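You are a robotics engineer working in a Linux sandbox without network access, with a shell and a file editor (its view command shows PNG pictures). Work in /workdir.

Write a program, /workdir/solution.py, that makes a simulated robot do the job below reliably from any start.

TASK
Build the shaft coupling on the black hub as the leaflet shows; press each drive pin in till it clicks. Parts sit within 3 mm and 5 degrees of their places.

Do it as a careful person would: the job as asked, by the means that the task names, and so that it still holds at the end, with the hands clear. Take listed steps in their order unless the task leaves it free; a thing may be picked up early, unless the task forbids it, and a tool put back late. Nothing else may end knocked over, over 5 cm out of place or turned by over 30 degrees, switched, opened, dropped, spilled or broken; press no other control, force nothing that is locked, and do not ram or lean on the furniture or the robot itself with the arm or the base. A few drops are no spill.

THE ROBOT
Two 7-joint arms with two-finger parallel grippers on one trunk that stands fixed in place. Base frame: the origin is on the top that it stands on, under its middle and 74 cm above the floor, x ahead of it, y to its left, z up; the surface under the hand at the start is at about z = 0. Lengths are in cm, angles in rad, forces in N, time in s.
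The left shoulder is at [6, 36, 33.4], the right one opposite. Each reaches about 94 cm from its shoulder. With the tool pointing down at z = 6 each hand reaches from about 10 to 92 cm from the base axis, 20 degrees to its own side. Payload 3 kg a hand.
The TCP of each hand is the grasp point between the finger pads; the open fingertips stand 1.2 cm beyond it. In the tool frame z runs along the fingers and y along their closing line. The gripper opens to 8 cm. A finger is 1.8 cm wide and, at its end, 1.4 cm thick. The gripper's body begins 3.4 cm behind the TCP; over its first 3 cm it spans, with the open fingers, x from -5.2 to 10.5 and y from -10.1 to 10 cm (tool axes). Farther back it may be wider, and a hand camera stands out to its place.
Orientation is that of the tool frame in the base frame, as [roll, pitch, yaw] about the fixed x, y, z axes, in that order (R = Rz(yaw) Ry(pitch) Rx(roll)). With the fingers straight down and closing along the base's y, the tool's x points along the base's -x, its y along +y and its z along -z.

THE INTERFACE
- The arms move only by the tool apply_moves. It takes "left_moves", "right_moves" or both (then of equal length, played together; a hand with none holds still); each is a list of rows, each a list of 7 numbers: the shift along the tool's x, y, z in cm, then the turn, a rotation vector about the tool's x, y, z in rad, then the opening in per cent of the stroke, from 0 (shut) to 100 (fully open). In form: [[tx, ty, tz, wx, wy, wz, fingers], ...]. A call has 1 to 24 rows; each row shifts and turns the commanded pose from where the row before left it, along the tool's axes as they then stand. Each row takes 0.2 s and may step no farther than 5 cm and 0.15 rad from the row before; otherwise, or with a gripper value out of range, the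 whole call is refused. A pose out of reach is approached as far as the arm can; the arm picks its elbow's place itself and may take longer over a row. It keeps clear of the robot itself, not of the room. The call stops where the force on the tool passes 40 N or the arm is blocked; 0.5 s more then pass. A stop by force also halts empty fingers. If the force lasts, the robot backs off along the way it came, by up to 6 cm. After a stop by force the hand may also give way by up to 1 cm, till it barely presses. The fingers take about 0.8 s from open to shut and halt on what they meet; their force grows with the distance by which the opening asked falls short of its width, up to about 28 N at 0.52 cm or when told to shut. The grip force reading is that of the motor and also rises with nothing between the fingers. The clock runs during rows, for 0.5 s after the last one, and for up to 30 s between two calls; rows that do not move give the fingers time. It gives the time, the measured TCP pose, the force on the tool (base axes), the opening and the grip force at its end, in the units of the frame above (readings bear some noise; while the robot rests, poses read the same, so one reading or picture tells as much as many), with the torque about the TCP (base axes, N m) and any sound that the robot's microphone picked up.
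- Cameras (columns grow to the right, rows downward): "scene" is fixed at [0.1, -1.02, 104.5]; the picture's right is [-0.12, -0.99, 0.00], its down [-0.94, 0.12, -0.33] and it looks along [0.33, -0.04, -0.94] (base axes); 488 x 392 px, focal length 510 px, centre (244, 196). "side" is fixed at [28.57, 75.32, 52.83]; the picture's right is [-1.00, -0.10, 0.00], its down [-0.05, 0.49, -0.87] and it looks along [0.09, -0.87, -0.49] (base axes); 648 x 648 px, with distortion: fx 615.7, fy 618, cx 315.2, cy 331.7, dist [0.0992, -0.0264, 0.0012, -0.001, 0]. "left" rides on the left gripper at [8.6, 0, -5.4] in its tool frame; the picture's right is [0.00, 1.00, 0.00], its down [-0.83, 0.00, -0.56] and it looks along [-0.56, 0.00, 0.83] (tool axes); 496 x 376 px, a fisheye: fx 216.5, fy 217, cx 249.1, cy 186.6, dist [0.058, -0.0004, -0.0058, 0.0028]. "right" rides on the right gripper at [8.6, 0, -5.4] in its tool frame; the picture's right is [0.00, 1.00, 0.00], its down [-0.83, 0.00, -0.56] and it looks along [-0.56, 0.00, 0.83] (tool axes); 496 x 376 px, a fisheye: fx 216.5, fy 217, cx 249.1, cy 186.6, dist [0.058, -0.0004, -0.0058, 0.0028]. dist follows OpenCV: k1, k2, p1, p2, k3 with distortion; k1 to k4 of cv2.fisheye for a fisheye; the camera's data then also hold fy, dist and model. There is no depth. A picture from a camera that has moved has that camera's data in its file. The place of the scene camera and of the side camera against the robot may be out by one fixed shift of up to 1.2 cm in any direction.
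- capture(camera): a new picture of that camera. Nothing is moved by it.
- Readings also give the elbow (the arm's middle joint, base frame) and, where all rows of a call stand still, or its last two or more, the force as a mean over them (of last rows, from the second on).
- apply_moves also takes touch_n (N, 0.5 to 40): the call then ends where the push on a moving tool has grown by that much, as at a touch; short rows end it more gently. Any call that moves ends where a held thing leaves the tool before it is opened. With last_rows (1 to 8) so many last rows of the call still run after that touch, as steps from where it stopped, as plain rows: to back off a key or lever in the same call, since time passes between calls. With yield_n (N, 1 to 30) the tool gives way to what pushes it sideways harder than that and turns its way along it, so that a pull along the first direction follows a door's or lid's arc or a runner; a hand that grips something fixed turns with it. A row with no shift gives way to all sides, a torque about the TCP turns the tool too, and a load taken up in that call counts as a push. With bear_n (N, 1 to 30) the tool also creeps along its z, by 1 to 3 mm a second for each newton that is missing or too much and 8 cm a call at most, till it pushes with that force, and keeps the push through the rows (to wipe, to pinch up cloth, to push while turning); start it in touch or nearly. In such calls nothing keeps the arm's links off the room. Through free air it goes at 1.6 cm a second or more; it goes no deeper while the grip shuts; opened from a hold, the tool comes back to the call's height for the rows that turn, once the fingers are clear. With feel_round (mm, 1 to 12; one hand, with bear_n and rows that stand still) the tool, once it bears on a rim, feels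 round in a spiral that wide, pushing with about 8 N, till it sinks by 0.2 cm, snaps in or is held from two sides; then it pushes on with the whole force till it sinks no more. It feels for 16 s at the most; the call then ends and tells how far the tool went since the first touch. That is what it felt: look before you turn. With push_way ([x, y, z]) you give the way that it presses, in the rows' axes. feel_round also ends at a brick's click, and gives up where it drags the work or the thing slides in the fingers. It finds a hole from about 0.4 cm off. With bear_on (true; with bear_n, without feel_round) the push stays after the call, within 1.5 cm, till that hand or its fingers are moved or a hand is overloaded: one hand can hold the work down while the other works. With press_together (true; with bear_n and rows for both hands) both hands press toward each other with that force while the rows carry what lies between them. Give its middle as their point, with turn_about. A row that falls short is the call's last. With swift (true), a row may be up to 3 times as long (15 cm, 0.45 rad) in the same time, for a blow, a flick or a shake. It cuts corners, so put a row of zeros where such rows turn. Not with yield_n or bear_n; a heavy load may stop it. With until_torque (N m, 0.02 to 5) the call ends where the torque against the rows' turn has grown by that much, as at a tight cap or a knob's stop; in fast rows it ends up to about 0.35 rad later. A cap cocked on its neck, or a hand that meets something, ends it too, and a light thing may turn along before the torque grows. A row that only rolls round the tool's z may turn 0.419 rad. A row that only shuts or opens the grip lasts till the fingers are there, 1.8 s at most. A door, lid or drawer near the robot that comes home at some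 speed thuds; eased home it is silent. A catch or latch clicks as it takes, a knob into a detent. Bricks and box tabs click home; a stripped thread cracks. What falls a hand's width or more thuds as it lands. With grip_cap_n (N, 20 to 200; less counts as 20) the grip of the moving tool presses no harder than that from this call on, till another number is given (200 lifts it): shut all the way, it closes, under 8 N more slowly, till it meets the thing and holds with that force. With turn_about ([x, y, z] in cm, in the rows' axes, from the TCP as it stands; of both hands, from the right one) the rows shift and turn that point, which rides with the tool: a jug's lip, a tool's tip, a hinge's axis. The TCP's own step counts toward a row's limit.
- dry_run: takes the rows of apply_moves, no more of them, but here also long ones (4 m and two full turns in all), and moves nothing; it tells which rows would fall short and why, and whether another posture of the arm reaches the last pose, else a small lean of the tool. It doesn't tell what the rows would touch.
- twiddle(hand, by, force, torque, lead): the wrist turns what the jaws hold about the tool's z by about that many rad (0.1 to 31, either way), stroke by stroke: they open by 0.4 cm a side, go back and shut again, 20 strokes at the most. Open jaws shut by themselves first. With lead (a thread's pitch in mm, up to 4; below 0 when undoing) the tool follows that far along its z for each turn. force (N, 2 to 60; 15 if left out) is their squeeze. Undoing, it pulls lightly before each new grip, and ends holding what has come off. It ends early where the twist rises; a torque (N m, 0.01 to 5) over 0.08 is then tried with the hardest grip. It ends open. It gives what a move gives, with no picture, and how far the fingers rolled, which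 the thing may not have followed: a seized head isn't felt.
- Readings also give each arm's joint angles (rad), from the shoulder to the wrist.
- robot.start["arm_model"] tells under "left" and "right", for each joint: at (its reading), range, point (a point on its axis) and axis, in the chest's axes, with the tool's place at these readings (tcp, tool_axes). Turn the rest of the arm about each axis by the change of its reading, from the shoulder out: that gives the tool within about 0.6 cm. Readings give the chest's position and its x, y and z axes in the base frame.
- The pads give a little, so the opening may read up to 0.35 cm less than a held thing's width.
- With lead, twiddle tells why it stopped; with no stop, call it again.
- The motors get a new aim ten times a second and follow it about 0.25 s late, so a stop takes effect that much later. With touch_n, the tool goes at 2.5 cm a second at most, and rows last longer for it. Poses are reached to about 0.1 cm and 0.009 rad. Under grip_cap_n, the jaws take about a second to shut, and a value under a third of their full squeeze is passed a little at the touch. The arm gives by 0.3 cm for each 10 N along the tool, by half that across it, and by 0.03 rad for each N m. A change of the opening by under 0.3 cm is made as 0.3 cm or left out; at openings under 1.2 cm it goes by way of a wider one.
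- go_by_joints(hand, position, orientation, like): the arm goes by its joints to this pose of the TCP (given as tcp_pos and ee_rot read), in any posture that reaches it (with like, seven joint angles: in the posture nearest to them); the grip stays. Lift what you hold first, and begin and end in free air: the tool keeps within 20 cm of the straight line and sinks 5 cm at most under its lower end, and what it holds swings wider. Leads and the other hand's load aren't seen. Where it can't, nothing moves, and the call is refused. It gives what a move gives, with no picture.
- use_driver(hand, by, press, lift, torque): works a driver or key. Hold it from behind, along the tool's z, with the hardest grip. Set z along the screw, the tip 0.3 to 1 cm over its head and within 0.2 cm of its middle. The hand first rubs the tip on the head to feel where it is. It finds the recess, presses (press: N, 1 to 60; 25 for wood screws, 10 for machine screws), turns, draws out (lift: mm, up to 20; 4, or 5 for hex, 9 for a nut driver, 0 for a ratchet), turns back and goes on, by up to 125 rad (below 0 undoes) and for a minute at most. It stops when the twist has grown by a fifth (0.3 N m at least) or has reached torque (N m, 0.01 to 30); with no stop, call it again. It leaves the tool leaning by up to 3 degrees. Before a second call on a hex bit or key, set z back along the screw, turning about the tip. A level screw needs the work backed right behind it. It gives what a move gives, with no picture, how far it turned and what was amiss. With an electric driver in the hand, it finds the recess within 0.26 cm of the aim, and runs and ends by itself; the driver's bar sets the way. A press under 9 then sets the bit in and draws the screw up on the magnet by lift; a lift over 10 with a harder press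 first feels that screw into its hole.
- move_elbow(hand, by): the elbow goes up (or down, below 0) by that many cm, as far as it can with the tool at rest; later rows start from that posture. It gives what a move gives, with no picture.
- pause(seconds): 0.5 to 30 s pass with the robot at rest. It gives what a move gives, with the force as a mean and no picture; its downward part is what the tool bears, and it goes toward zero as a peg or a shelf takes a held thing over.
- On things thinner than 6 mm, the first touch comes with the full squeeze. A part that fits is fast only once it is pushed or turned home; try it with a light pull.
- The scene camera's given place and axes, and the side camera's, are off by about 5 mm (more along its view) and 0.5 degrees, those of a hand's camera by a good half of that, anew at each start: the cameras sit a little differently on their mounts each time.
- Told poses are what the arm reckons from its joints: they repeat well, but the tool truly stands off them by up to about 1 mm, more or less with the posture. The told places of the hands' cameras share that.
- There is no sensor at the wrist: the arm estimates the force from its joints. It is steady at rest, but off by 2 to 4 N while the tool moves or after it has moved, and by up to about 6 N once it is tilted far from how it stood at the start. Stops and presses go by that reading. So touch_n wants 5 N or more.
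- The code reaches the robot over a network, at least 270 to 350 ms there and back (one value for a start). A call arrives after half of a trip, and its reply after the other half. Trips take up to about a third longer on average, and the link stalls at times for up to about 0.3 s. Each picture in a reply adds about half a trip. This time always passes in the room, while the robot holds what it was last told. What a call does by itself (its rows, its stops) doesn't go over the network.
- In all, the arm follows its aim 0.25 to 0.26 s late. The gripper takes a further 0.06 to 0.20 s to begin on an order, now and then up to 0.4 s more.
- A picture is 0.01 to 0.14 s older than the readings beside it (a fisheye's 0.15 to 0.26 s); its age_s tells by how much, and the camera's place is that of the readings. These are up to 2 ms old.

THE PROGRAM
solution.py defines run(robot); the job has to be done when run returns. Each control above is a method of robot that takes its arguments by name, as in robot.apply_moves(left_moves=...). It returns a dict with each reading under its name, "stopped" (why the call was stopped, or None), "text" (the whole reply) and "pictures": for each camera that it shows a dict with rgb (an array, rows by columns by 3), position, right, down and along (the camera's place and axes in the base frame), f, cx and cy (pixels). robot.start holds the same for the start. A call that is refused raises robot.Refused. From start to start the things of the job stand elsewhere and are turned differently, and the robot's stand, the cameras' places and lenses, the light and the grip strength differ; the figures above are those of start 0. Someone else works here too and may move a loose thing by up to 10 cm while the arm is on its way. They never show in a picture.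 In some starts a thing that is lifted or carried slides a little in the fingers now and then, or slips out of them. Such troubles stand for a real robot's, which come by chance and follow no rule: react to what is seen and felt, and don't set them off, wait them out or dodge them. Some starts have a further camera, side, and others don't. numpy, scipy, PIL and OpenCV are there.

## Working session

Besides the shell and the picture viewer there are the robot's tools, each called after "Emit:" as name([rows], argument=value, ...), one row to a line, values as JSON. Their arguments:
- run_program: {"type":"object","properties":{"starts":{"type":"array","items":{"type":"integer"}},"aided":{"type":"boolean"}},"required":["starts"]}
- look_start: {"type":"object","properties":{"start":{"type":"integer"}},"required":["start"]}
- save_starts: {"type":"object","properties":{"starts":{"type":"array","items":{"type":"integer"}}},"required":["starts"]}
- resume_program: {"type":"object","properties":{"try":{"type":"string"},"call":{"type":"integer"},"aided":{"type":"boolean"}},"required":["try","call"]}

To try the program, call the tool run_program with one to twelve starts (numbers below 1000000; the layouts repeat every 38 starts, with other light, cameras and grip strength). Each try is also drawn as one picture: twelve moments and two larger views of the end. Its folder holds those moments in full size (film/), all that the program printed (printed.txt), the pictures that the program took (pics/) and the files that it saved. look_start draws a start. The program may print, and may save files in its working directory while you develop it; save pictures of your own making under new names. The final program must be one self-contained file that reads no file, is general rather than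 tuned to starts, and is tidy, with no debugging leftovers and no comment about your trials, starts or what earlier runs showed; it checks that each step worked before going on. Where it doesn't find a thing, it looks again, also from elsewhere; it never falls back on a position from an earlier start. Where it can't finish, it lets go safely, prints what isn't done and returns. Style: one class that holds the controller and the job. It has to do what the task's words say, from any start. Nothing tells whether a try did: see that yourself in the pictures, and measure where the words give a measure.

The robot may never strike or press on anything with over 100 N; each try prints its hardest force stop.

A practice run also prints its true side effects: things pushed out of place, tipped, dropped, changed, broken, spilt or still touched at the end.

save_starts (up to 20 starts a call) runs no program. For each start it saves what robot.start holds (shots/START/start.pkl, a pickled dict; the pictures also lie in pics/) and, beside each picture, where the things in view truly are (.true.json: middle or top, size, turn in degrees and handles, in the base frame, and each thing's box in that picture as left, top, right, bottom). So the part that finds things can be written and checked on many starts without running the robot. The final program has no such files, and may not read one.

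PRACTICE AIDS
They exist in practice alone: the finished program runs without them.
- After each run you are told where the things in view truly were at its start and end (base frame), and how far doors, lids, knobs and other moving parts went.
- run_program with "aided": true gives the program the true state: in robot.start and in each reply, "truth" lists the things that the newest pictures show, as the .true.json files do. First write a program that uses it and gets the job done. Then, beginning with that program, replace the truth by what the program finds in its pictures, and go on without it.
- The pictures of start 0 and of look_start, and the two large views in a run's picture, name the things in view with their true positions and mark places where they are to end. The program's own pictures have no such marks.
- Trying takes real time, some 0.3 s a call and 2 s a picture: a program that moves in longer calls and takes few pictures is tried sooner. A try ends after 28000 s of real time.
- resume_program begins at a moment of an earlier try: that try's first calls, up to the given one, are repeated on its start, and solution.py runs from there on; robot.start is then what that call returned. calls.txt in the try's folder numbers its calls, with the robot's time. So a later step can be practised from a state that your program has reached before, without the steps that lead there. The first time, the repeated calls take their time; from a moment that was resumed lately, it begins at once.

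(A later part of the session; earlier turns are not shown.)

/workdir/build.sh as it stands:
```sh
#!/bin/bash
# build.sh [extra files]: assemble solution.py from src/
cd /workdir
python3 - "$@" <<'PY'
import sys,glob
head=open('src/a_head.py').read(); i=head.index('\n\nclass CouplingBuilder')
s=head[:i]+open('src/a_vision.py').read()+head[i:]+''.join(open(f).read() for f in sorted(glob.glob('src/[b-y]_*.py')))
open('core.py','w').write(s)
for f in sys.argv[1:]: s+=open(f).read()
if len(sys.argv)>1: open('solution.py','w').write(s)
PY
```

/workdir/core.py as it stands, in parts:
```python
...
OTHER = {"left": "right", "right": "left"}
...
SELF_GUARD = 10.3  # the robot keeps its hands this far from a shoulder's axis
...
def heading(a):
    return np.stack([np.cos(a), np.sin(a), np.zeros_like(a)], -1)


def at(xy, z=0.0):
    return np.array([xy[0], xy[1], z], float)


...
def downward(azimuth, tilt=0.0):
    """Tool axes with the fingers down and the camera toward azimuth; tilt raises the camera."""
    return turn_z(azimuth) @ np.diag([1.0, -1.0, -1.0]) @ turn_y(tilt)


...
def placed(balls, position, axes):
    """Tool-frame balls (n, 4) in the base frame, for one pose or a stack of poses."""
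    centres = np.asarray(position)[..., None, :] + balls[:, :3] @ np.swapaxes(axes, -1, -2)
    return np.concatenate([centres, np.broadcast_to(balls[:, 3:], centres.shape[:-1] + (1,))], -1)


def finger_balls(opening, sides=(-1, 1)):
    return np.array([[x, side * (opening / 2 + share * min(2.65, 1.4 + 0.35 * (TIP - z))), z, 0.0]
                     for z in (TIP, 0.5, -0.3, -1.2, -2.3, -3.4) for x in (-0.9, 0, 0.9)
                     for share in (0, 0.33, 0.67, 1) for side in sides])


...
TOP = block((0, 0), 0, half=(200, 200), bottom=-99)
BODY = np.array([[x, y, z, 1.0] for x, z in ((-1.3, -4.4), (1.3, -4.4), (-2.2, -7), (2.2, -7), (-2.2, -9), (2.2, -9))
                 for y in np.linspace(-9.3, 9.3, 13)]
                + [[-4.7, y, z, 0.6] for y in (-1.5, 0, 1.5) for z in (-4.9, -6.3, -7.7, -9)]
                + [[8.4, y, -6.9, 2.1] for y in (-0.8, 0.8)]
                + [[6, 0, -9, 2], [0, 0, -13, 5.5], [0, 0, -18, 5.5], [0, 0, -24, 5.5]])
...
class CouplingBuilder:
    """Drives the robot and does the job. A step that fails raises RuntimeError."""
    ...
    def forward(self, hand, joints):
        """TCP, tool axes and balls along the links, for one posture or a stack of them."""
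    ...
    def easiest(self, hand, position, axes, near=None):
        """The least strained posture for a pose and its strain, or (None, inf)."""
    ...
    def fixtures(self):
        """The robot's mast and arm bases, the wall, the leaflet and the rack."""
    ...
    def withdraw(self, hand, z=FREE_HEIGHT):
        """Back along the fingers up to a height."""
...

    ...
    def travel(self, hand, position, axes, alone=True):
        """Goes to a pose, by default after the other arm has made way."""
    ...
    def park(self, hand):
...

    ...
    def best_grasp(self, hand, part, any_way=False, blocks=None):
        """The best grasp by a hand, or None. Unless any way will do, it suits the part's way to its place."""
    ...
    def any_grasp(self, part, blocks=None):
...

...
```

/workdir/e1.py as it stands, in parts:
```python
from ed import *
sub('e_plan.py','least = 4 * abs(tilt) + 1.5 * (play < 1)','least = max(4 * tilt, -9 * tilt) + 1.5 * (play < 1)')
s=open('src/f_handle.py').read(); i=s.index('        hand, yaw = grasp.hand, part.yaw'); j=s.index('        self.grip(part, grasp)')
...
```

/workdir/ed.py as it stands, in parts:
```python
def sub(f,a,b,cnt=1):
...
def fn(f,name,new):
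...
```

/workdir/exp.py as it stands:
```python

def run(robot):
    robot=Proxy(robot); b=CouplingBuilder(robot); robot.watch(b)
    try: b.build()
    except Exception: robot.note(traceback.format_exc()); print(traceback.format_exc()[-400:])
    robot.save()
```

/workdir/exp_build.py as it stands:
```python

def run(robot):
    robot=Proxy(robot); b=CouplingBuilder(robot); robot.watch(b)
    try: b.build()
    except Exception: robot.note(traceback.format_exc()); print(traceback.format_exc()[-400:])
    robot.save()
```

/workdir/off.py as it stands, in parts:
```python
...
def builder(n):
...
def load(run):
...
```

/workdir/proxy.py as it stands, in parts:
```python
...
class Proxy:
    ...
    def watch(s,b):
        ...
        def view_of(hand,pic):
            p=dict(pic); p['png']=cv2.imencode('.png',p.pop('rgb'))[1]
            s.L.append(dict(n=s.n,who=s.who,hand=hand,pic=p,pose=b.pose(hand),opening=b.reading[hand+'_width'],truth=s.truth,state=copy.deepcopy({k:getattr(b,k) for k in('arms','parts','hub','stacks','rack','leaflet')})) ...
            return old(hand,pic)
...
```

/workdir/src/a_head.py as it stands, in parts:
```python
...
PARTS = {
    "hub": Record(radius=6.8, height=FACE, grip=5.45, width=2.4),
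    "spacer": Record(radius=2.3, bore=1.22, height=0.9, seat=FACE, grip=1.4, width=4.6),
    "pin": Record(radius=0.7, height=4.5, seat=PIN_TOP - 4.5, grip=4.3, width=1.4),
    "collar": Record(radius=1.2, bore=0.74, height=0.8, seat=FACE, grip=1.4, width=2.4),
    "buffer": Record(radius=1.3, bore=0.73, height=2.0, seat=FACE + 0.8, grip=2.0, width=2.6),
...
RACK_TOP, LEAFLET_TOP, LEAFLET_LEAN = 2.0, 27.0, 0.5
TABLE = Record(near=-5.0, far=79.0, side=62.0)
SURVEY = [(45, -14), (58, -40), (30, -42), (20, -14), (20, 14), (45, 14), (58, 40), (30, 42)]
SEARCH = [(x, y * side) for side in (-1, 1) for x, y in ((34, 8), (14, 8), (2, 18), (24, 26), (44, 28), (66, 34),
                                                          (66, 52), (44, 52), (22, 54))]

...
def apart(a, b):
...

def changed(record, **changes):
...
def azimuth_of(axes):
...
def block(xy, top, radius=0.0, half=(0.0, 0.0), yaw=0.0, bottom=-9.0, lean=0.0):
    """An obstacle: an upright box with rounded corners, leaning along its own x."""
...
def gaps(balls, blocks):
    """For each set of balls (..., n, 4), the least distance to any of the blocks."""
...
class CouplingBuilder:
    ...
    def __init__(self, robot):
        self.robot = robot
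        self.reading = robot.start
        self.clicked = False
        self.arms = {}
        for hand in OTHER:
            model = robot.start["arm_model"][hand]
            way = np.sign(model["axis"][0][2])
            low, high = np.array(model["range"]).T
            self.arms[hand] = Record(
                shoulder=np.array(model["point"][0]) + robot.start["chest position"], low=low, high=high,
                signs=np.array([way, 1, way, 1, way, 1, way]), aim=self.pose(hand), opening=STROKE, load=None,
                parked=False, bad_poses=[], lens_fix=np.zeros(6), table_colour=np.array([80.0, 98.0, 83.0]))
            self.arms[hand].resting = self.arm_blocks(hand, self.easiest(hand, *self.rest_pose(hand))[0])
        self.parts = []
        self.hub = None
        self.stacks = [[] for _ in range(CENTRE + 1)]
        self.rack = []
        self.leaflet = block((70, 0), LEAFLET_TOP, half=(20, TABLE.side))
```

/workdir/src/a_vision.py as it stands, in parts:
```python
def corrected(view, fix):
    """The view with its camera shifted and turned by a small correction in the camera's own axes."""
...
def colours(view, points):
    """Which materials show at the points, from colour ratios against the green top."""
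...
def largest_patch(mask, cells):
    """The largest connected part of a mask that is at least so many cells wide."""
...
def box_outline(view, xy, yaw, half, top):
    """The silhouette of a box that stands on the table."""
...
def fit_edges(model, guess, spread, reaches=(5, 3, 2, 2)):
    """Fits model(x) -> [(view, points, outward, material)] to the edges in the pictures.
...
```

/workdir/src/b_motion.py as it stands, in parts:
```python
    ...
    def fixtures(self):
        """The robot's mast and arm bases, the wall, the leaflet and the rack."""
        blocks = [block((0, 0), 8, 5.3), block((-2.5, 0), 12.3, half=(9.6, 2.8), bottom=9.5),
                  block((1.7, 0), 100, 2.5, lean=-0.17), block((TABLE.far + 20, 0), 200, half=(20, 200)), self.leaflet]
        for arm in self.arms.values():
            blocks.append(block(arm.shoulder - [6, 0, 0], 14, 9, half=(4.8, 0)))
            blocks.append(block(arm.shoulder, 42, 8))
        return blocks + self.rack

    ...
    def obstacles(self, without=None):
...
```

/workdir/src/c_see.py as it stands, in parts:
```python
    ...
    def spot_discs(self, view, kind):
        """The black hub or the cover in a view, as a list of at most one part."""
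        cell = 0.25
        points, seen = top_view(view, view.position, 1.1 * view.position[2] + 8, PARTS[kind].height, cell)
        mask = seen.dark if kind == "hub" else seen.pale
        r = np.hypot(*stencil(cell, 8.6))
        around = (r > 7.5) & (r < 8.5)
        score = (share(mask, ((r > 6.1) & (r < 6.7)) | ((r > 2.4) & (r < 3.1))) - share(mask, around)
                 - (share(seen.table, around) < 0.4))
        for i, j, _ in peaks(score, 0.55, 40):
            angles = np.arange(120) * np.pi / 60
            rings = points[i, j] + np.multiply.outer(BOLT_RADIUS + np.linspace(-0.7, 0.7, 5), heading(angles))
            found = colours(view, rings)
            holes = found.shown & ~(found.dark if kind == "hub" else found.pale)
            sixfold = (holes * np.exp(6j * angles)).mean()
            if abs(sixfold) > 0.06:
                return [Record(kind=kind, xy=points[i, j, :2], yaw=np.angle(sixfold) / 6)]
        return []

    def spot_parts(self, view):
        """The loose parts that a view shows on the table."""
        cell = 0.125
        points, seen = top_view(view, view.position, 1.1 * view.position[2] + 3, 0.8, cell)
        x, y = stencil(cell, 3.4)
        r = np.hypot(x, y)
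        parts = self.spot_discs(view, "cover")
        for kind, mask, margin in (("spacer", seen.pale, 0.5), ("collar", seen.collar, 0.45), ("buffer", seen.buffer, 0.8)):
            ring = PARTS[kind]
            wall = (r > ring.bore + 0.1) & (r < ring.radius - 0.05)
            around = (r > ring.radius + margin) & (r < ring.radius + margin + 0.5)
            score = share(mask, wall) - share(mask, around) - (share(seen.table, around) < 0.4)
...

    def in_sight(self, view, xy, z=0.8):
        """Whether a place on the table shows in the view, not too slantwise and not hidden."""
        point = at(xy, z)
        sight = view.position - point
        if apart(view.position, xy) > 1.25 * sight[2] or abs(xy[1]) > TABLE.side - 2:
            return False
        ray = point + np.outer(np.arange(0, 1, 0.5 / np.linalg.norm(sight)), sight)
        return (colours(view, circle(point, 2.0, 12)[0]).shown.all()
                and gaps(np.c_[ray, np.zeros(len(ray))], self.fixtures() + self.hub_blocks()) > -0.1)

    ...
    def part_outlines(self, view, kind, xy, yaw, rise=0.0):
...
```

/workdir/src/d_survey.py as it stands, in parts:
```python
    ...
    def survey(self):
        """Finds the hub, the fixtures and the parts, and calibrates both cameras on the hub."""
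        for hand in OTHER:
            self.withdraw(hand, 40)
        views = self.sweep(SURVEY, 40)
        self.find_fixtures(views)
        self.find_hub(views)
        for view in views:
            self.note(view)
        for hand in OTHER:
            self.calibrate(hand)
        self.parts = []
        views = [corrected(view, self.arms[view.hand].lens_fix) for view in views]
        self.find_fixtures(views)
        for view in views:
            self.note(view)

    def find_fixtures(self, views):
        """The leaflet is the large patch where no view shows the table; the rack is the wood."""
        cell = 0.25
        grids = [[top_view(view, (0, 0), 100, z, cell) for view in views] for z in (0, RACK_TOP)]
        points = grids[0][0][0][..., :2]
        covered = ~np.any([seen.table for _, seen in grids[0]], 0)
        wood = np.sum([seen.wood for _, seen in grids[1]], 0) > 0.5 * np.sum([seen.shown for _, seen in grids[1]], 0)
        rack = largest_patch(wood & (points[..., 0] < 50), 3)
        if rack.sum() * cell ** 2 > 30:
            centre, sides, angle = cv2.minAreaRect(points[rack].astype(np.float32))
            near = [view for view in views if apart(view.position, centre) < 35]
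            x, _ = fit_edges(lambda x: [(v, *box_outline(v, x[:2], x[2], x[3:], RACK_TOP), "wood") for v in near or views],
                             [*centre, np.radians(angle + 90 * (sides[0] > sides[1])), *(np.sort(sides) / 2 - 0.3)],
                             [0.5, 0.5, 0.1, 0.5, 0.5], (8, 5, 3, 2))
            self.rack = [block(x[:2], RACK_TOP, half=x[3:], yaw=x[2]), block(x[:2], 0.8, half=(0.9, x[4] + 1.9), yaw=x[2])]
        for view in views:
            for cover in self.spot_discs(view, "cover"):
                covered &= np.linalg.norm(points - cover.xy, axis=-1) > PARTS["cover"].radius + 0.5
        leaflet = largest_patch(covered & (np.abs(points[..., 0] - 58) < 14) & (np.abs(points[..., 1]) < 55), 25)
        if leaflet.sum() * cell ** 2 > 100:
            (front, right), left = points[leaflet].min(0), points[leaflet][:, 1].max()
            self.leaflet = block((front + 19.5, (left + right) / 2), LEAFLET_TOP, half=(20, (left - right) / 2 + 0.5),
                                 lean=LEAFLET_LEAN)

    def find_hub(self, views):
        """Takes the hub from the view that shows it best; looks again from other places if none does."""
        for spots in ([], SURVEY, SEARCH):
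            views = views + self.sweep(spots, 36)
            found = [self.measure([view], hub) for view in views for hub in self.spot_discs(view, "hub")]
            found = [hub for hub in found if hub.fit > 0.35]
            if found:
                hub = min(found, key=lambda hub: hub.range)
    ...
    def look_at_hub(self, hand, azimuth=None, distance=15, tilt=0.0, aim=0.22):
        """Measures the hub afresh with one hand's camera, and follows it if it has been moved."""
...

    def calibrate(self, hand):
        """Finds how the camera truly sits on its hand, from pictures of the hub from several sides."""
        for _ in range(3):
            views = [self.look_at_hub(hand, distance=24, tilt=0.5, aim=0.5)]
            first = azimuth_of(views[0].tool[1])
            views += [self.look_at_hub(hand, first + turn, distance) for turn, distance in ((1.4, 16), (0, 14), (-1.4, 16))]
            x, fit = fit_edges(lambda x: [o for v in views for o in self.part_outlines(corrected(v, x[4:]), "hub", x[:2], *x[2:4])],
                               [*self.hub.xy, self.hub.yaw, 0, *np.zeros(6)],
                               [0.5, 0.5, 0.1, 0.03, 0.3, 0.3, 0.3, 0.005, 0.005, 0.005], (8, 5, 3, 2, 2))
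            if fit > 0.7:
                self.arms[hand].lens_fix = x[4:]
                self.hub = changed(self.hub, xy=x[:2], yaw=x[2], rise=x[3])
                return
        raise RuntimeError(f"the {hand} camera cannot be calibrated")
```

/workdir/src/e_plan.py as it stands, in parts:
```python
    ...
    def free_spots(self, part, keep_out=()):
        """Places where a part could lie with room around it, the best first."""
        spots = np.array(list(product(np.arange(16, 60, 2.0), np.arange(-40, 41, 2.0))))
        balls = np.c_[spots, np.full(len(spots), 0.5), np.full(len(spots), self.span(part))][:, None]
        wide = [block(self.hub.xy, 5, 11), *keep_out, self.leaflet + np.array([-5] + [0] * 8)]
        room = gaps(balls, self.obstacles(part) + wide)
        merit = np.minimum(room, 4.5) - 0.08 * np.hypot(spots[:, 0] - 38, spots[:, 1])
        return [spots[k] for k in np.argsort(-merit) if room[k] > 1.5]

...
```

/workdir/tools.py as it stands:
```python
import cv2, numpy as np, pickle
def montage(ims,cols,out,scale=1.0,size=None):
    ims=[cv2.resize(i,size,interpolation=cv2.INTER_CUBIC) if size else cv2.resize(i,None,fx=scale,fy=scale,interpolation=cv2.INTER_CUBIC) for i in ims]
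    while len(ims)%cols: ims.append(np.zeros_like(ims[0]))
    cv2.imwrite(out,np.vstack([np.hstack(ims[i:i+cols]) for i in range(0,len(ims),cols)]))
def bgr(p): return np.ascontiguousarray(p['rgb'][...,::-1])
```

View /workdir/v/a.png

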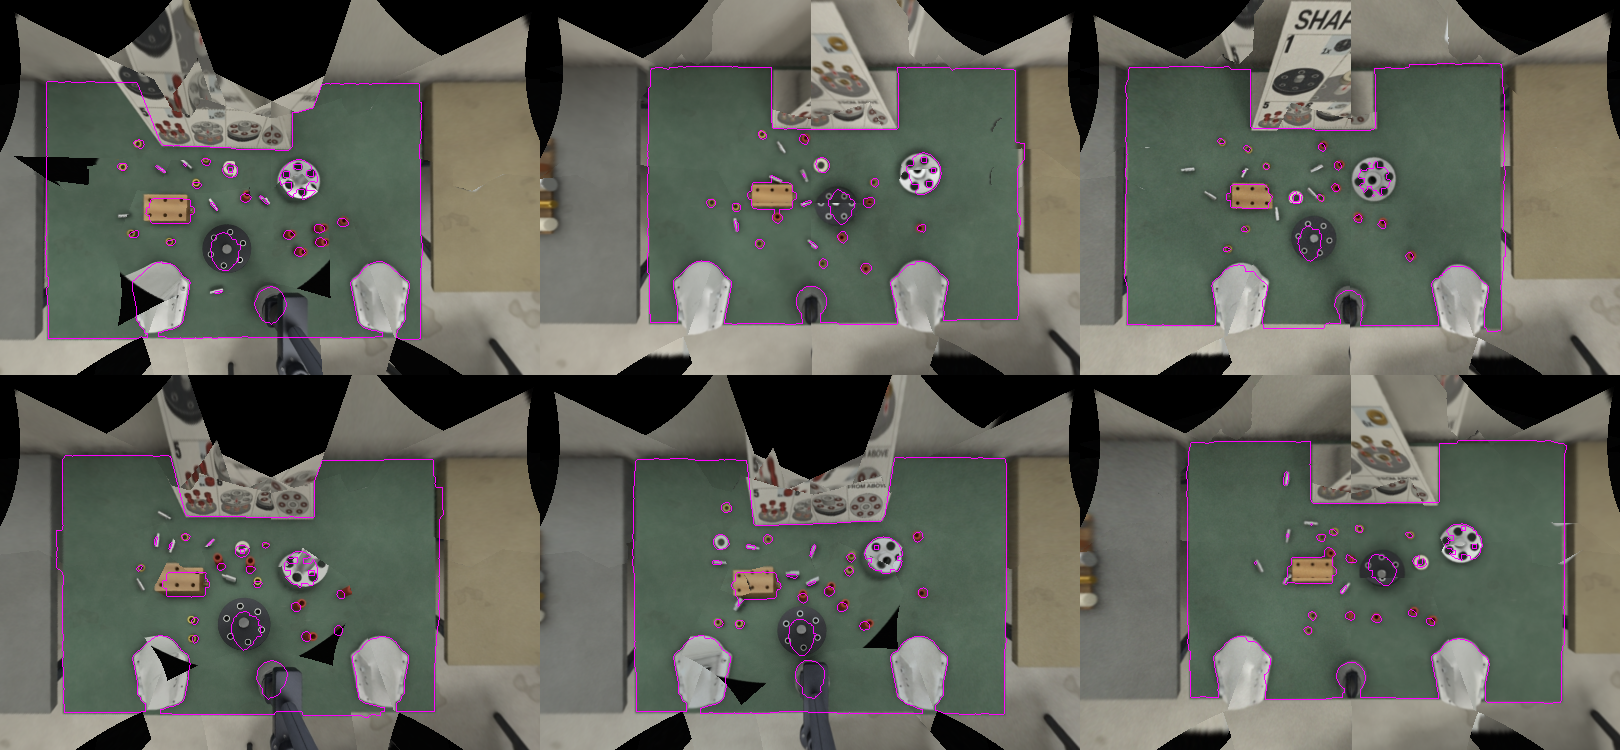

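```bash
cd /workdir; rm -rf src_v2; cp -r src src_v2; cat > t.py <<'E'
from ed import *
sub('a_head.py','''TABLE = Record(near=-5.0, far=79.0, side=62.0)
SURVEY = [(45, -14), (58, -40), (30, -42), (20, -14), (20, 14), (45, 14), (58, 40), (30, 42)]
SEARCH = [(x, y * side) for side in (-1, 1) for x, y in ((34, 8), (14, 8), (2, 18), (24, 26), (44, 28), (66, 34),
                                                          (66, 52), (44, 52), (22, 54))]''',
'''SURVEY = [(45, -14), (48, -40), (28, -42), (20, -14), (20, 14), (45, 14), (48, 40), (28, 42)]
SEARCH = [(x, y * side) for side in (-1, 1) for x, y in ((34, 8), (14, 8), (2, 18), (24, 26), (44, 28), (62, 34),
                                                          (60, 54), (42, 56), (22, 56))]''')
sub('a_head.py','''        self.leaflet = block((70, 0), LEAFLET_TOP, half=(20, TABLE.side))''','''        self.table = np.array([[-5.0, -48.0], [68.0, 48.0]])  # two corners; a cautious guess till it has been seen
        self.leaflet = block((70, 0), LEAFLET_TOP, half=(20, 60))''')
fn('a_vision.py','top_view','''
def top_view(view, corners, z, cell, within=np.inf):
    """A rectangle of the level plane at height z, up to so far from the camera: its points and their colours."""
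    x, y = (np.arange(max(c - within, low), max(min(c + within, high), c - within + 1, low + 1), cell)
            for c, low, high in zip(view.position, *corners))
    points = np.stack(np.meshgrid(x, y, [z], indexing="ij"), -1)[:, :, 0]
    return points, colours(view, points)
''')
sub('b_motion.py','block((TABLE.far + 20, 0), 200, half=(20, 200))','block((self.table[1, 0] + 20, 0), 200, half=(20, 200))')
sub('c_see.py','top_view(view, view.position, 1.1 * view.position[2] + 8, PARTS[kind].height, cell)','top_view(view, self.table, PARTS[kind].height, cell, 1.1 * view.position[2] + 8)')
sub('c_see.py','top_view(view, view.position, 1.1 * view.position[2] + 3, 0.8, cell)','top_view(view, self.table, 0.8, cell, 1.1 * view.position[2] + 3)')
sub('c_see.py','''or abs(xy[1]) > TABLE.side - 2:''','''or not self.on_table(xy, 2):''')
sub('c_see.py','''    def in_sight(self''','''    def on_table(self, xy, margin):
        return ((xy > self.table[0] + margin) & (xy < self.table[1] - margin)).all(-1)

    def in_sight(self''')
fn('d_survey.py','find_fixtures','''
    def find_fixtures(self, views):
        """The table is the green; the rack is the wood on it; the leaflet is the large patch that hides it."""
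        cell = 0.25
        grids = [[top_view(view, [(-20, -85), (90, 85)], z, cell) for view in views] for z in (0, RACK_TOP)]
        points = grids[0][0][0][..., :2]
        green = np.any([seen.table for _, seen in grids[0]], 0)
        top = largest_patch(green, 7)
        rows, columns = (top.sum(k) > 0.25 * top.sum(k).max() for k in (1, 0))
        self.table = points[rows][:, columns][[0, -1], [0, -1]]
        inside = self.on_table(points, 4)
        wood = np.sum([seen.wood for _, seen in grids[1]], 0) > 0.5 * np.sum([seen.shown for _, seen in grids[1]], 0)
        rack = largest_patch(wood & inside & (points[..., 0] < 50), 3)
        if rack.sum() * cell ** 2 > 30:
            centre, sides, angle = cv2.minAreaRect(points[rack].astype(np.float32))
            near = [view for view in views if apart(view.position, centre) < 35]
            x, _ = fit_edges(lambda x: [(v, *box_outline(v, x[:2], x[2], x[3:], RACK_TOP), "wood") for v in near or views],
                             [*centre, np.radians(angle + 90 * (sides[0] > sides[1])), *(np.sort(sides) / 2 - 0.3)],
                             [0.5, 0.5, 0.1, 0.5, 0.5], (8, 5, 3, 2))
            self.rack = [block(x[:2], RACK_TOP, half=x[3:] - 0.1, yaw=x[2]),
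                         block(x[:2], 0.8, half=(0.9, x[4] + 1.9), yaw=x[2])]
        covered = inside & ~green & (points[..., 0] > 44)
        for view in views:
            for cover in self.spot_discs(view, "cover"):
                covered &= np.linalg.norm(points - cover.xy, axis=-1) > PARTS["cover"].radius + 0.5
        leaflet = largest_patch(covered, 25)
        if leaflet.sum() * cell ** 2 > 100:
            (front, right), left = points[leaflet].min(0), points[leaflet][:, 1].max()
            self.leaflet = block((front + 19.5, (left + right) / 2), LEAFLET_TOP, half=(20, (left - right) / 2 + 0.5),
                                 lean=LEAFLET_LEAN)
''')
fn('d_survey.py','calibrate','''
    def calibrate(self, hand):
        """Finds how the camera truly sits on its hand, from pictures of the hub from several sides."""
        for _ in range(3):
            views = [self.look_at_hub(hand, distance=24, tilt=0.5, aim=0.5)]
            first, places = azimuth_of(views[0].tool[1]), []
            for turn, distance in ((1.4, 16), (0, 14), (-1.4, 16)):
                views.append(self.look_at_hub(hand, first + turn, distance))
                places.append(self.hub.xy)
            x, fit = fit_edges(lambda x: [o for v in views for o in self.part_outlines(corrected(v, x[4:]), "hub", x[:2], *x[2:4])],
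                               [*np.mean(places, 0), self.hub.yaw, 0, *self.arms[hand].lens_fix],
                               [0.5, 0.5, 0.1, 0.03, 0.3, 0.3, 0.3, 0.005, 0.005, 0.005], (16, 12, 8, 5, 3, 2, 2))
            if fit > 0.7:
                self.arms[hand].lens_fix = x[4:]
                self.hub = changed(self.hub, xy=x[:2], yaw=x[2], rise=x[3])
                return
        raise RuntimeError(f"the {hand} camera cannot be calibrated")
''')
sub('e_plan.py','''        room = gaps(balls, self.obstacles(part) + wide)
''','''        room = gaps(balls, self.obstacles(part) + wide) * self.on_table(spots, 12)
''')
E
python3 t.py; sed -i "s/('arms','parts','hub','stacks','rack','leaflet')/('arms','parts','hub','stacks','rack','leaflet','table')/" proxy.py; ./build.sh; cat > t.py <<'E'
from off import *
import glob
for run in sorted(glob.glob('runs/01[478]_*')):
    run=run[5:]
    try: b,L=load(run)
    except Exception as e: print(run,e); continue
    V=[view(b,l) for l in L[:8] if 'sweep' in l['who']]
    t=time.time(); b.find_fixtures(V); print(run,len(V),b.table.ravel(),np.round(b.rack[0][:5],2),'leaf front',round(b.leaflet[0]-20,1),np.round([b.leaflet[1]-b.leaflet[4],b.leaflet[1]+b.leaflet[4]],1),round(time.time()-t,1))
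E
python3 t.py
```

```text
Traceback (most recent call last):
  File "/workdir/t.py", line 8, in <module>
    t=time.time(); b.find_fixtures(V); print(run,len(V),b.table.ravel(),np.round(b.rack[0][:5],2),'leaf front',round(b.leaflet[0]-20,1),np.round([b.leaflet[1]-b.leaflet[4],b.leaflet[1]+b.leaflet[4]],1),round(time.time()-t,1))
                   ~~~~~~~~~~~~~~~^^^
  File "/workdir/core.py", line 804, in find_fixtures
    points = grids[0][0][0][..., :2]
             ~~~~~~~~^^^
IndexError: list index out of range
```

```bash
cd /workdir; sed -i "s/^    t=time.time(); b.find/    if not V: continue\n    t=time.time(); b.find/" t.py; python3 t.py
```

```text
017_start0 8 [ -8.   -70.    77.75  54.25] [34.67 12.97  3.14  4.06  6.45] leaf front 56.5 [-25.8  16.8] 1.0
017_start3 8 [ -7.5  -59.75  78.    64.75] [35.4  23.06  3.14  4.13  6.5 ] leaf front 57.5 [-20.   23.8] 0.9
017_start4 8 [ -7.75 -60.75  77.75  64.  ] [34.75 23.12  3.15  4.06  6.41] leaf front 56.2 [-19.5  23.8] 0.7
017_start6 8 [ -8.   -60.75  77.5   64.  ] [34.87 22.97  3.15  4.02  6.38] leaf front 56.0 [-20.8  22.2] 0.8
017_start7 8 [ -7.5  -60.25  77.75  63.25] [35.26 22.68  3.14  4.06  6.64] leaf front 56.8 [-27.5  15.8] 0.8
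017_start9 8 [ -7.5  -59.5   77.75  64.25] [35.13 23.17  3.14  4.06  6.44] leaf front 56.5 [-20.   23.5] 0.8
018_start1 6 [-12.75 -50.25  72.25  74.75] [29.9  33.4   3.14  3.83  6.38] leaf front 50.0 [-7.5 40.5] 0.6
018_start10 8 [ -8.   -60.5   77.75  63.75] [35.36 22.79  3.14  4.02  6.51] leaf front 57.5 [-19.2  23.8] 0.8
018_start11 6 [-12.5  -60.5   72.5   63.75] [29.89 22.9   3.14  4.06  6.44] leaf front 51.5 [-21.   25.2] 0.5
018_start13 6 [-13.   -56.25  73.25  69.25] [30.25 27.81  3.14  4.09  6.45] leaf front 52.5 [-14.8  31. ] 0.6
018_start14 8 [ -7.5  -64.5   77.5   59.25] [35.01 18.01  3.14  4.03  6.45] leaf front 56.8 [-24.8  18.5] 0.7
018_start18 8 [ -8.25 -59.75  78.25  64.5 ] [34.97 23.08  3.14  4.13  6.44] leaf front 54.2 [-20.8  22. ] 0.8
018_start19 6 [-12.75 -65.25  72.5   59.  ] [30.   17.99  3.15  4.08  6.45] leaf front 50.0 [-26.5  20.5] 0.5
018_start2 8 [ -7.75 -69.25  77.75  54.25] [34.9  12.81  3.14  4.14  6.56] leaf front 57.0 [-29.5  13.2] 0.8
018_start26 8 [ -8.   -71.25  78.    54.5 ] [35.01 12.78  3.14  4.13  6.58] leaf front 57.2 [-29.8  13.5] 0.7
018_start27 6 [-13.   -55.    72.25  69.75] [29.61 28.31  3.14  4.09  6.46] leaf front 51.8 [-14.8  31.8] 0.6
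018_start5 6 [-12.5  -50.25  72.5   74.25] [30.03 33.12  3.14  4.11  6.39] leaf front 52.0 [-9.2 37.2] 0.6
018_start8 8 [ -8.5  -51.25  78.25  75.  ] [34.64 33.4   3.14  4.14  6.5 ] leaf front 56.5 [-8.5 33.5] 0.8
```

```bash
cd /workdir; sed -i 's/half=x\[3:\] - 0.1,/half=x[3:] - 0.15,/' src/d_survey.py; ./build.sh; cat > lay.py <<'E'
from off import *
LAY=pickle.load(open('layouts.pkl','rb'))
KIND={'driving hub':'hub','driven hub':'cover','brass collar':'collar','rubber buffer':'buffer','nylon spacer':'spacer','drive pin':'pin'}
def layout(n):
    b=builder(n); (rx,ry),T=LAY[n]
    b.rack=[block((rx,ry),RACK_TOP,half=(4.0,6.4)),block((rx,ry),0.8,half=(0.9,8.4))]
    b.table=np.array([[rx-43,ry-83],[rx+42.5,ry+41.]])
    b.leaflet=block((rx+21.5+19.5,ry-21),LEAFLET_TOP,half=(20,22),lean=LEAFLET_LEAN)
    P=[Record(kind=KIND[t['name']],xy=np.array(t['centre'][:2]),yaw=np.radians(t['yaw']),range=10) for t in T]
    b.hub=[p for p in P if p.kind=='hub'][0]; b.parts=[p for p in P if p.kind not in('hub','pin')]
    return b
E
cat > t.py <<'E'
from lay import *
import sys
for n in range(int(sys.argv[1]),38,2):
    b=layout(n); out=[]
    for p in b.parts:
        if b.best_grasp('left',p) or b.best_grasp('right',p): continue
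        g=b.any_grasp(p)
        b.stacks=[['pin']]*6+[['spacer']]; g2=b.any_grasp(p); b.stacks=[[] for _ in range(7)]
        g3=g or b.any_grasp(p,b.fixtures())
        out.append(f"{p.kind}({p.xy[0]:.1f},{p.xy[1]:.1f}) "+(f"t{g.tilt}" if g else 'NONE')+('' if g2 else ' none-with-pins')+('' if g3 else ' NONE-EVEN-ALONE'))
    print(n,b.hub.xy,out,flush=True)
E
(python3 t.py 0 > v/o0.txt & python3 t.py 1 > v/o1.txt; wait); sort -n v/o0.txt v/o1.txt
```

```text
0 [27.9 -8.6] ['buffer(13.5,-20.5) t-0.25', 'buffer(23.1,-28.8) t0.25']
1 [17.7 14.2] ['collar(22.3,45.0) t0.65', 'collar(19.7,32.7) t-0.45']
2 [31.7 -9.2] ['buffer(11.0,-18.2) t0.25', 'buffer(24.2,-36.7) t0.5', 'collar(55.2,16.3) t0.0', 'buffer(53.8,2.4) t0.0']
3 [14.8  1.9] []
4 [29.   5.4] ['collar(57.9,27.8) t0.25']
5 [27. 12.] ['collar(17.9,26.4) t-0.25', 'spacer(20.6,35.6) NONE none-with-pins NONE-EVEN-ALONE']
6 [33.1  2.4] ['buffer(10.6,-6.2) t-0.25', 'collar(70.1,27.9) NONE none-with-pins NONE-EVEN-ALONE', 'buffer(24.3,-31.0) t0.25']
7 [31.8 -0.7] ['collar(54.3,21.7) t-0.25', 'collar(65.4,20.0) NONE none-with-pins NONE-EVEN-ALONE']
8 [20.6 12. ] ['collar(17.8,40.4) t0.88', 'collar(24.4,34.5) t-0.25', 'buffer(15.6,-19.7) t0.25']
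9 [16.6 19.1] ['buffer(10.1,-18.3) t-0.25', 'buffer(24.3,-29.8) t0.25']
10 [32.9  0.2] ['collar(13.8,24.2) t0.8', 'buffer(12.5,-20.9) t-0.25']
11 [16.9  0.9] ['collar(15.3,20.0) t0.25', 'collar(20.2,37.3) t0.8', 'buffer(9.4,-16.9) t0.25']
12 [33.4 10.7] ['collar(20.4,30.2) t-0.25', 'collar(53.2,26.9) t0.0']
13 [16.1  8.6] ['collar(12.3,24.8) NONE none-with-pins', 'buffer(15.1,-21.8) t-0.25', 'collar(18.1,25.0) t-0.25', 'collar(35.3,43.1) t0.25']
14 [15.6 -0.3] []
15 [19.3  2.6] ['collar(35.2,42.4) t0.25', 'collar(17.9,30.1) t0.88']
16 [32. -3.] ['collar(57.1,20.3) t0.5', 'buffer(17.6,-22.5) t-0.25']
17 [32.  2.] ['buffer(20.8,-24.2) t0.25']
18 [24.4  2.5] ['buffer(22.8,-27.9) t0.25']
19 [13.9  2.7] ['collar(17.0,23.4) t-0.25', 'collar(17.5,30.4) t0.88']
20 [31.2 -8. ] []
21 [32.  2.] ['buffer(10.6,-22.3) t0.8', 'buffer(24.9,-31.8) t0.25']
22 [21.7  6.7] ['buffer(53.5,14.8) t0.0', 'collar(19.0,23.7) t0.25', 'collar(24.4,36.2) t-0.25', 'collar(17.9,30.2) t0.88', 'buffer(16.0,-25.0) t-0.25']
23 [29.3 11.3] ['collar(35.1,43.6) t0.25', 'collar(8.3,9.5) t0.0', 'buffer(11.4,-3.8) t-0.25', 'collar(10.2,2.0) t0.88', 'collar(17.0,26.1) t-0.25', 'collar(21.2,35.1) t-0.45']
24 [32.1 11.4] ['buffer(13.5,-18.6) t0.25', 'collar(28.9,52.1) t0.25']
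25 [ 24.6 -10.6] ['buffer(18.5,-26.1) t-0.25', 'cover(30.2,-41.0) t0.25']
26 [ 35.5 -10.3] ['buffer(18.3,-26.2) t-0.25']
27 [26.2  6.6] []
28 [18.7  5.4] ['collar(6.4,18.4) t0.5', 'buffer(17.4,-23.6) t-0.25', 'buffer(18.7,-30.8) t0.88', 'collar(16.7,34.3) NONE none-with-pins NONE-EVEN-ALONE', 'buffer(12.1,-22.4) t0.65']
29 [31.8  2.9] ['buffer(14.8,-23.2) t-0.25']
30 [34.7  0.7] ['collar(19.3,27.1) t-0.25', 'collar(26.4,36.9) t0.25', 'buffer(19.3,-23.9) t0.5']
31 [28.4 -3.2] ['collar(48.2,-4.1) t0.0', 'buffer(13.8,-21.2) t-0.25', 'collar(10.0,-0.4) t0.88']
32 [32.8  0.1] ['collar(21.5,29.0) t-0.25']
33 [32.9 -0.4] ['collar(36.6,40.4) t0.25', 'buffer(19.1,-25.2) t-0.25']
34 [25.  10.3] ['collar(59.7,37.2) t0.8', 'collar(17.9,24.0) t-0.25', 'collar(22.5,34.3) t0.65']
35 [22.9  0.2] ['buffer(6.8,-19.0) t-0.25', 'collar(11.3,25.2) t0.95', 'collar(12.1,20.0) t-0.25', 'buffer(19.6,-29.7) t-0.25']
36 [29.8  9. ] ['collar(20.3,25.8) t-0.25', 'collar(17.5,42.3) t0.88', 'collar(14.8,23.3) t-0.25', 'buffer(12.9,-1.1) t0.0']
37 [25.3  1.9] ['collar(17.1,22.3) t-0.25', 'buffer(19.8,-29.1) t-0.25']
```

```bash
cd /workdir; cat > t.py <<'E'
from lay import *
def explore(b,p,blocks,label):
    shape=PARTS[p.kind]; res=[]
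    for hand in OTHER:
        other=b.arms[OTHER[hand]].resting
        for tilt in np.r_[np.arange(-0.65,0.96,0.08),0.95]:
            lowest=gaps(placed(np.r_[BODY,finger_balls(shape.width)],np.zeros(3),downward(0.,tilt)),[TOP]); h=max(.17-lowest,shape.grip)
            for slide in (-.55,0,.55):
                if slide*tilt>.15: continue
                az=np.arange(72)*np.pi/36; A=downward(az,tilt); P=at(p.xy,h)+slide*heading(az)
                way=[P-k*A[:,:,2] for k in (0,2,4,6)]
                fg=np.min([gaps(placed(finger_balls(shape.width+.7),w,A),blocks) for w in way[:3]],0)
                bg=np.min([gaps(placed(BODY,w,A),blocks) for w in way],0)
                gg=np.min([gaps(placed(BODY,w,A),[block(a.shoulder,42,SELF_GUARD) for a in b.arms.values()]+other) for w in way],0)
                for k in np.flatnonzero((fg>0)&(bg>-.5)&(gg>-1.5)):
                    s=[b.easiest(hand,w[k],A[k]) for w in way[::3]]
                    if any(q is None for q,_ in s): continue
                    nat=max(q[2]**2+.5*q[4]**2 for q,_ in s); lk=min(gaps(b.forward(hand,q)[2][2:],b.fixtures()+other) for q,_ in s)
                    res.append((min(bg[k],gg[k],lk+1,(2.5-nat)),hand,round(tilt,2),round(az[k],2),slide,'f %.2f b %.2f g %.2f nat %.2f link %.1f'%(fg[k],bg[k],gg[k],nat,lk)))
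    res.sort(reverse=True); print(label,p.kind,p.xy,len(res)); seen=set()
    for r in res:
        key=(r[1],r[2]>0)
        if key not in seen: seen.add(key); print('    ',round(r[0],2),*r[1:])
for n,xy in((5,(20.6,35.6)),(13,(12.3,24.8)),(28,(16.7,34.3)),(6,(70.1,27.9)),(7,(65.4,20))):
    b=layout(n); p=min(b.parts,key=lambda p:apart(p.xy,xy))
    if n==6: b.leaflet=block((76,.7),27,half=(20,21.5),lean=.5)
    if n==7: b.leaflet=block((76.8,-5.8),27,half=(20,21.7),lean=.5)
    print(n,b.arms['left'].shoulder)
    explore(b,p,b.obstacles(p),'all')
    if n==13: explore(b,p,b.fixtures(),'alone')
E
python3 t.py; python3 - <<'E'
from tools import *
montage([cv2.imread(f'/workdir/shots/{n}/pics/000_scene.png') for n in (5,13,28,6)],2,'/workdir/v/a.png',1.5)
E
```

```text
5 [ 6.   36.02 33.4 ]
all spacer [20.6 35.6] 680
     0.51 right -0.41 6.2 0.55 f 3.09 b 0.51 g 1.89 nat 0.08 link 0.1
     0.29 left 0.71 4.01 -0.55 f 0.36 b 0.29 g 0.40 nat 0.90 link 1.5
     0.21 right 0.63 2.27 -0.55 f 0.39 b 0.26 g 0.21 nat 0.41 link 0.4
     0.15 left -0.65 0.79 0.55 f 0.60 b 0.15 g 0.98 nat 2.21 link 3.4
13 [ 5.99 35.99 33.41]
all collar [12.3 24.8] 326
     0.73 right -0.65 5.67 0.55 f 2.07 b 0.73 g 1.16 nat 0.65 link 6.1
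     0.2 left -0.65 5.76 0 f 2.07 b 0.60 g 0.55 nat 2.30 link 2.5
     0.18 right 0.87 2.27 0 f 1.37 b 0.21 g 0.18 nat 1.06 link 2.1
     0.18 left 0.87 2.27 0 f 1.37 b 0.21 g 0.18 nat 0.01 link 4.5
alone collar [12.3 24.8] 675
     1.74 left 0.95 2.09 -0.55 f 3.51 b 1.77 g 1.74 nat 0.01 link 6.2
     1.72 right -0.65 5.24 0.55 f 3.57 b 3.36 g 1.72 nat 0.63 link 1.9
     1.4 right 0.95 2.36 -0.55 f 3.27 b 1.71 g 1.51 nat 1.10 link 3.9
     0.24 left -0.65 5.93 0.55 f 2.17 b 0.36 g 0.65 nat 2.26 link 2.2
28 [ 6.02 36.01 33.41]
all collar [16.7 34.3] 160
     -0.29 right 0.95 2.97 -0.55 f 1.96 b 1.22 g -0.29 nat 0.34 link 4.7
     -0.29 left 0.95 2.97 -0.55 f 1.96 b 1.22 g -0.29 nat 0.01 link 5.0
     -0.31 right -0.65 6.11 0.55 f 2.02 b -0.13 g -0.31 nat 0.20 link 0.3
6 [ 5.98 36.01 33.38]
all collar [70.1 27.9] 63
     1.31 left 0.95 5.41 -0.55 f 3.08 b 1.31 g 99.00 nat 1.13 link 8.2
     0.39 left -0.65 2.27 0.55 f 3.12 b 0.39 g 99.00 nat 0.69 link 7.9
7 [ 5.98 36.   33.38]
all collar [65.4 20. ] 327
     2.04 left -0.57 1.75 0.55 f 2.75 b 2.26 g 99.00 nat 0.46 link 7.7
     1.8 left 0.95 4.71 0 f 2.60 b 1.80 g 99.00 nat 0.67 link 10.1
```

View /workdir/v/a.png

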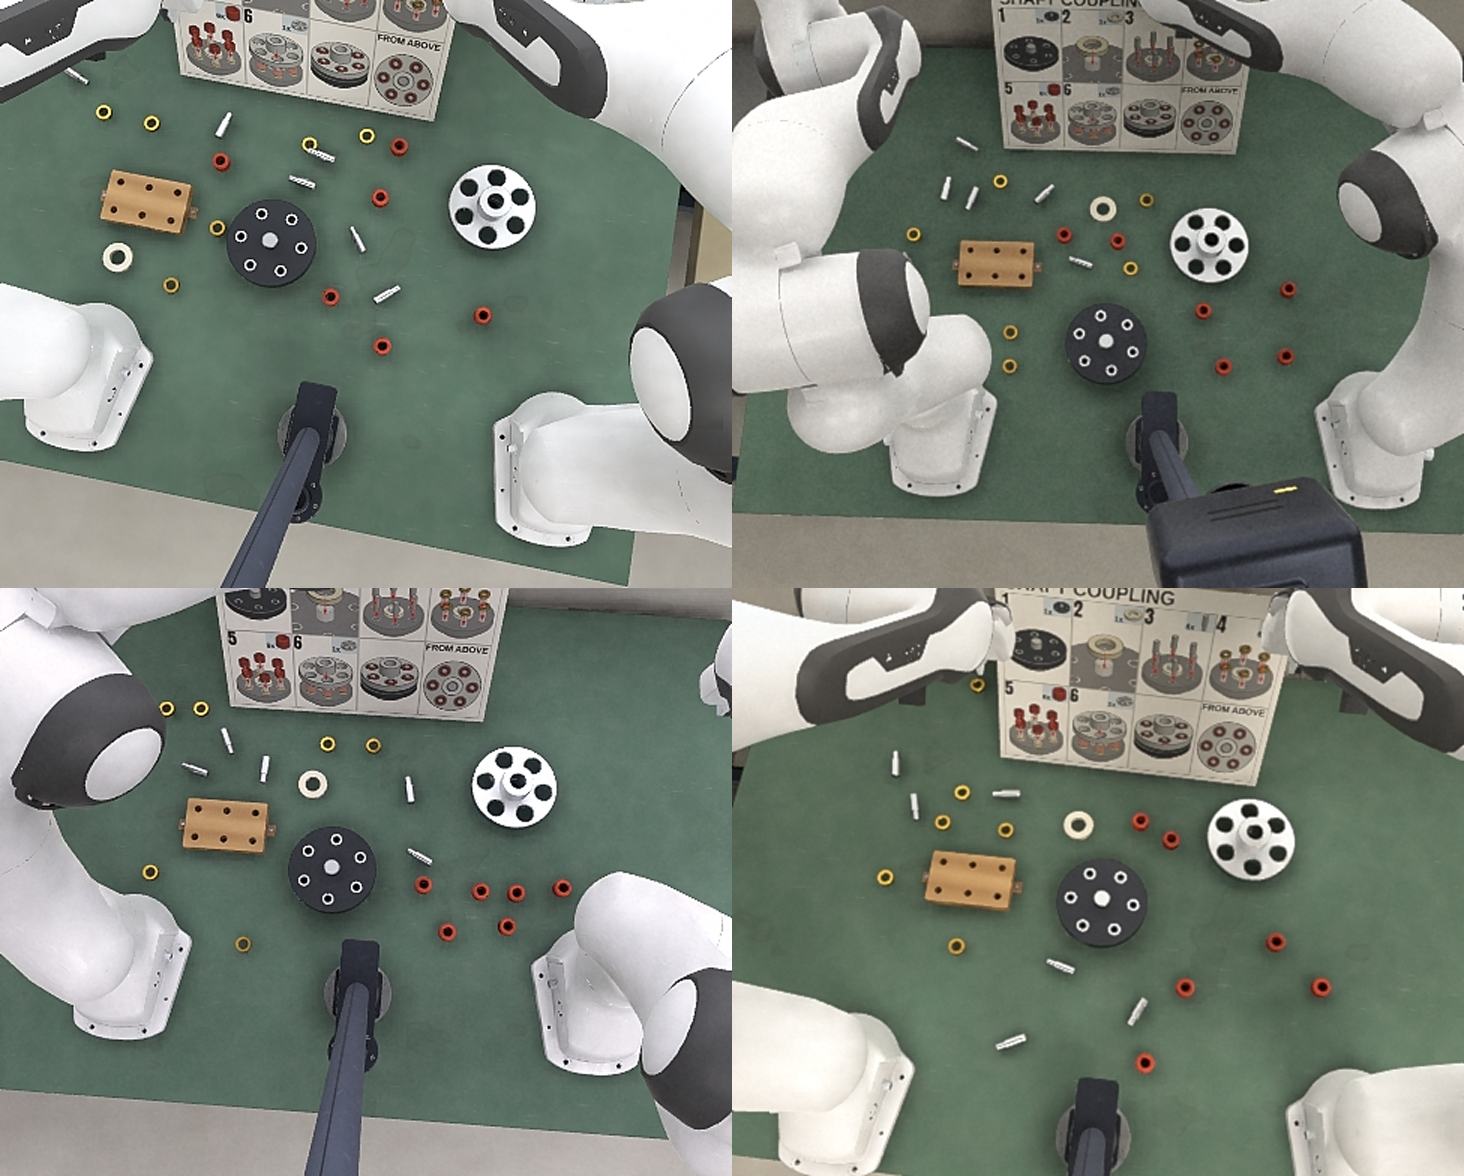

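```bash
cd /workdir; cp exp.py exp_build.py; cat > e2.py <<'E'

def run(robot):
    import re
    b=CouplingBuilder(robot); out=open('out.txt','w',buffering=1)
    for hand in OTHER: b.withdraw(hand,40)
    S=b.arms['left'].shoulder
    for hand in OTHER:
        b.park(OTHER[hand])
        for phi in (-0.15,-0.9):
            for tilt in (0.95,0.8,0.5,0.0,-0.3,-0.6):
                az=phi+np.pi if tilt>0 else phi
                A=downward(az,tilt); p=at(S,14)+25*heading(phi)
                try: b.travel(hand,p,A)
                except RuntimeError as e: print(hand,phi,tilt,e,file=out); continue
                g=at(S,1.7)+19*heading(phi)
                rows=[[*(A.T@(g-p)),0,0,0,40]]+[[*(A.T@(-.5*heading(phi))),0,0,0,40]]*23
                rows=[[float(x) for x in r] for r in rows]
                r=robot.dry_run(**{hand+'_moves':rows})
                rs=19-.5*np.arange(24); B=gaps(placed(BODY,at(S,1.7)+rs[:,None]*heading(phi),A),[block(S,42,0)])
                print(hand,phi,tilt,'body r at tcp r 12:',B[14].round(2),r['text'][:420].replace('\n',' | '),file=out)
E
./build.sh e2.py
```

```text
(no output)
```

Emit:
run_program(starts=[28])

```text
start 28: the program ran to its end; ended at 103 s after 65 calls; force stops 0; side effects: none; picture: runs/019_start28/film.png
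truly, at the start (base frame, cm): driving hub middle [18.7, 5.4, 2.7], turned -63.0 degrees; brass collar middle [6.4, 18.4, 0.4], turned -154.0 degrees; rubber buffer middle [17.7, -9.0, 1.0], turned -169.0 degrees; brass collar middle [40.2, 8.0, 0.4], turned 62.0 degrees; rubber buffer middle [10.5, -13.1, 1.0], turned 58.0 degrees; brass collar middle [44.5, 35.2, 0.4], turned 107.0 degrees; rubber buffer middle [17.4, -23.6, 1.0], turned 6.0 degrees; brass collar middle [44.9, 29.5, 0.4], turned 18.0 degrees; rubber buffer middle [18.7, -30.8, 1.0], turned -117.0 degrees; brass collar middle [16.7, 34.3, 0.4], turned 68.0 degrees; rubber buffer middle [17.3, -18.0, 1.0], turned -63.0 degrees; brass collar middle [40.5, 0.5, 0.4], turned -179.0 degrees; rubber buffer middle [12.1, -22.4, 1.0], turned 16.0 degrees; nylon spacer middle [33.1, 9.8, 0.5], turned 112.0 degrees; driven hub middle [34.8, -22.7, 2.3], turned -97.0 degrees; drive pin middle [34.3, 29.3, 0.7], turned 73.0 degrees
truly, at the end (base frame, cm): driving hub middle [18.7, 5.4, 2.7], turned -63.0 degrees; brass collar middle [6.4, 18.4, 0.4], turned -154.0 degrees; rubber buffer middle [17.7, -9.0, 1.0], turned -169.0 degrees; brass collar middle [40.2, 8.0, 0.4], turned 62.0 degrees; rubber buffer middle [10.5, -13.1, 1.0], turned 58.0 degrees; brass collar middle [44.5, 35.2, 0.4], turned 107.0 degrees; rubber buffer middle [17.4, -23.6, 1.0], turned 6.0 degrees; brass collar middle [44.9, 29.5, 0.4], turned 18.0 degrees; rubber buffer middle [18.7, -30.8, 1.0], turned -117.0 degrees; brass collar middle [16.7, 34.3, 0.4], turned 68.0 degrees; rubber buffer middle [17.3, -18.0, 1.0], turned -63.0 degrees; brass collar middle [40.5, 0.5, 0.4], turned -179.0 degrees; rubber buffer middle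 [12.1, -22.4, 1.0], turned 16.0 degrees; nylon spacer middle [33.1, 9.8, 0.5], turned 112.0 degrees; driven hub middle [34.8, -22.7, 2.3], turned -97.0 degrees; drive pin middle [34.3, 29.3, 0.7], turned 73.0 degrees
```

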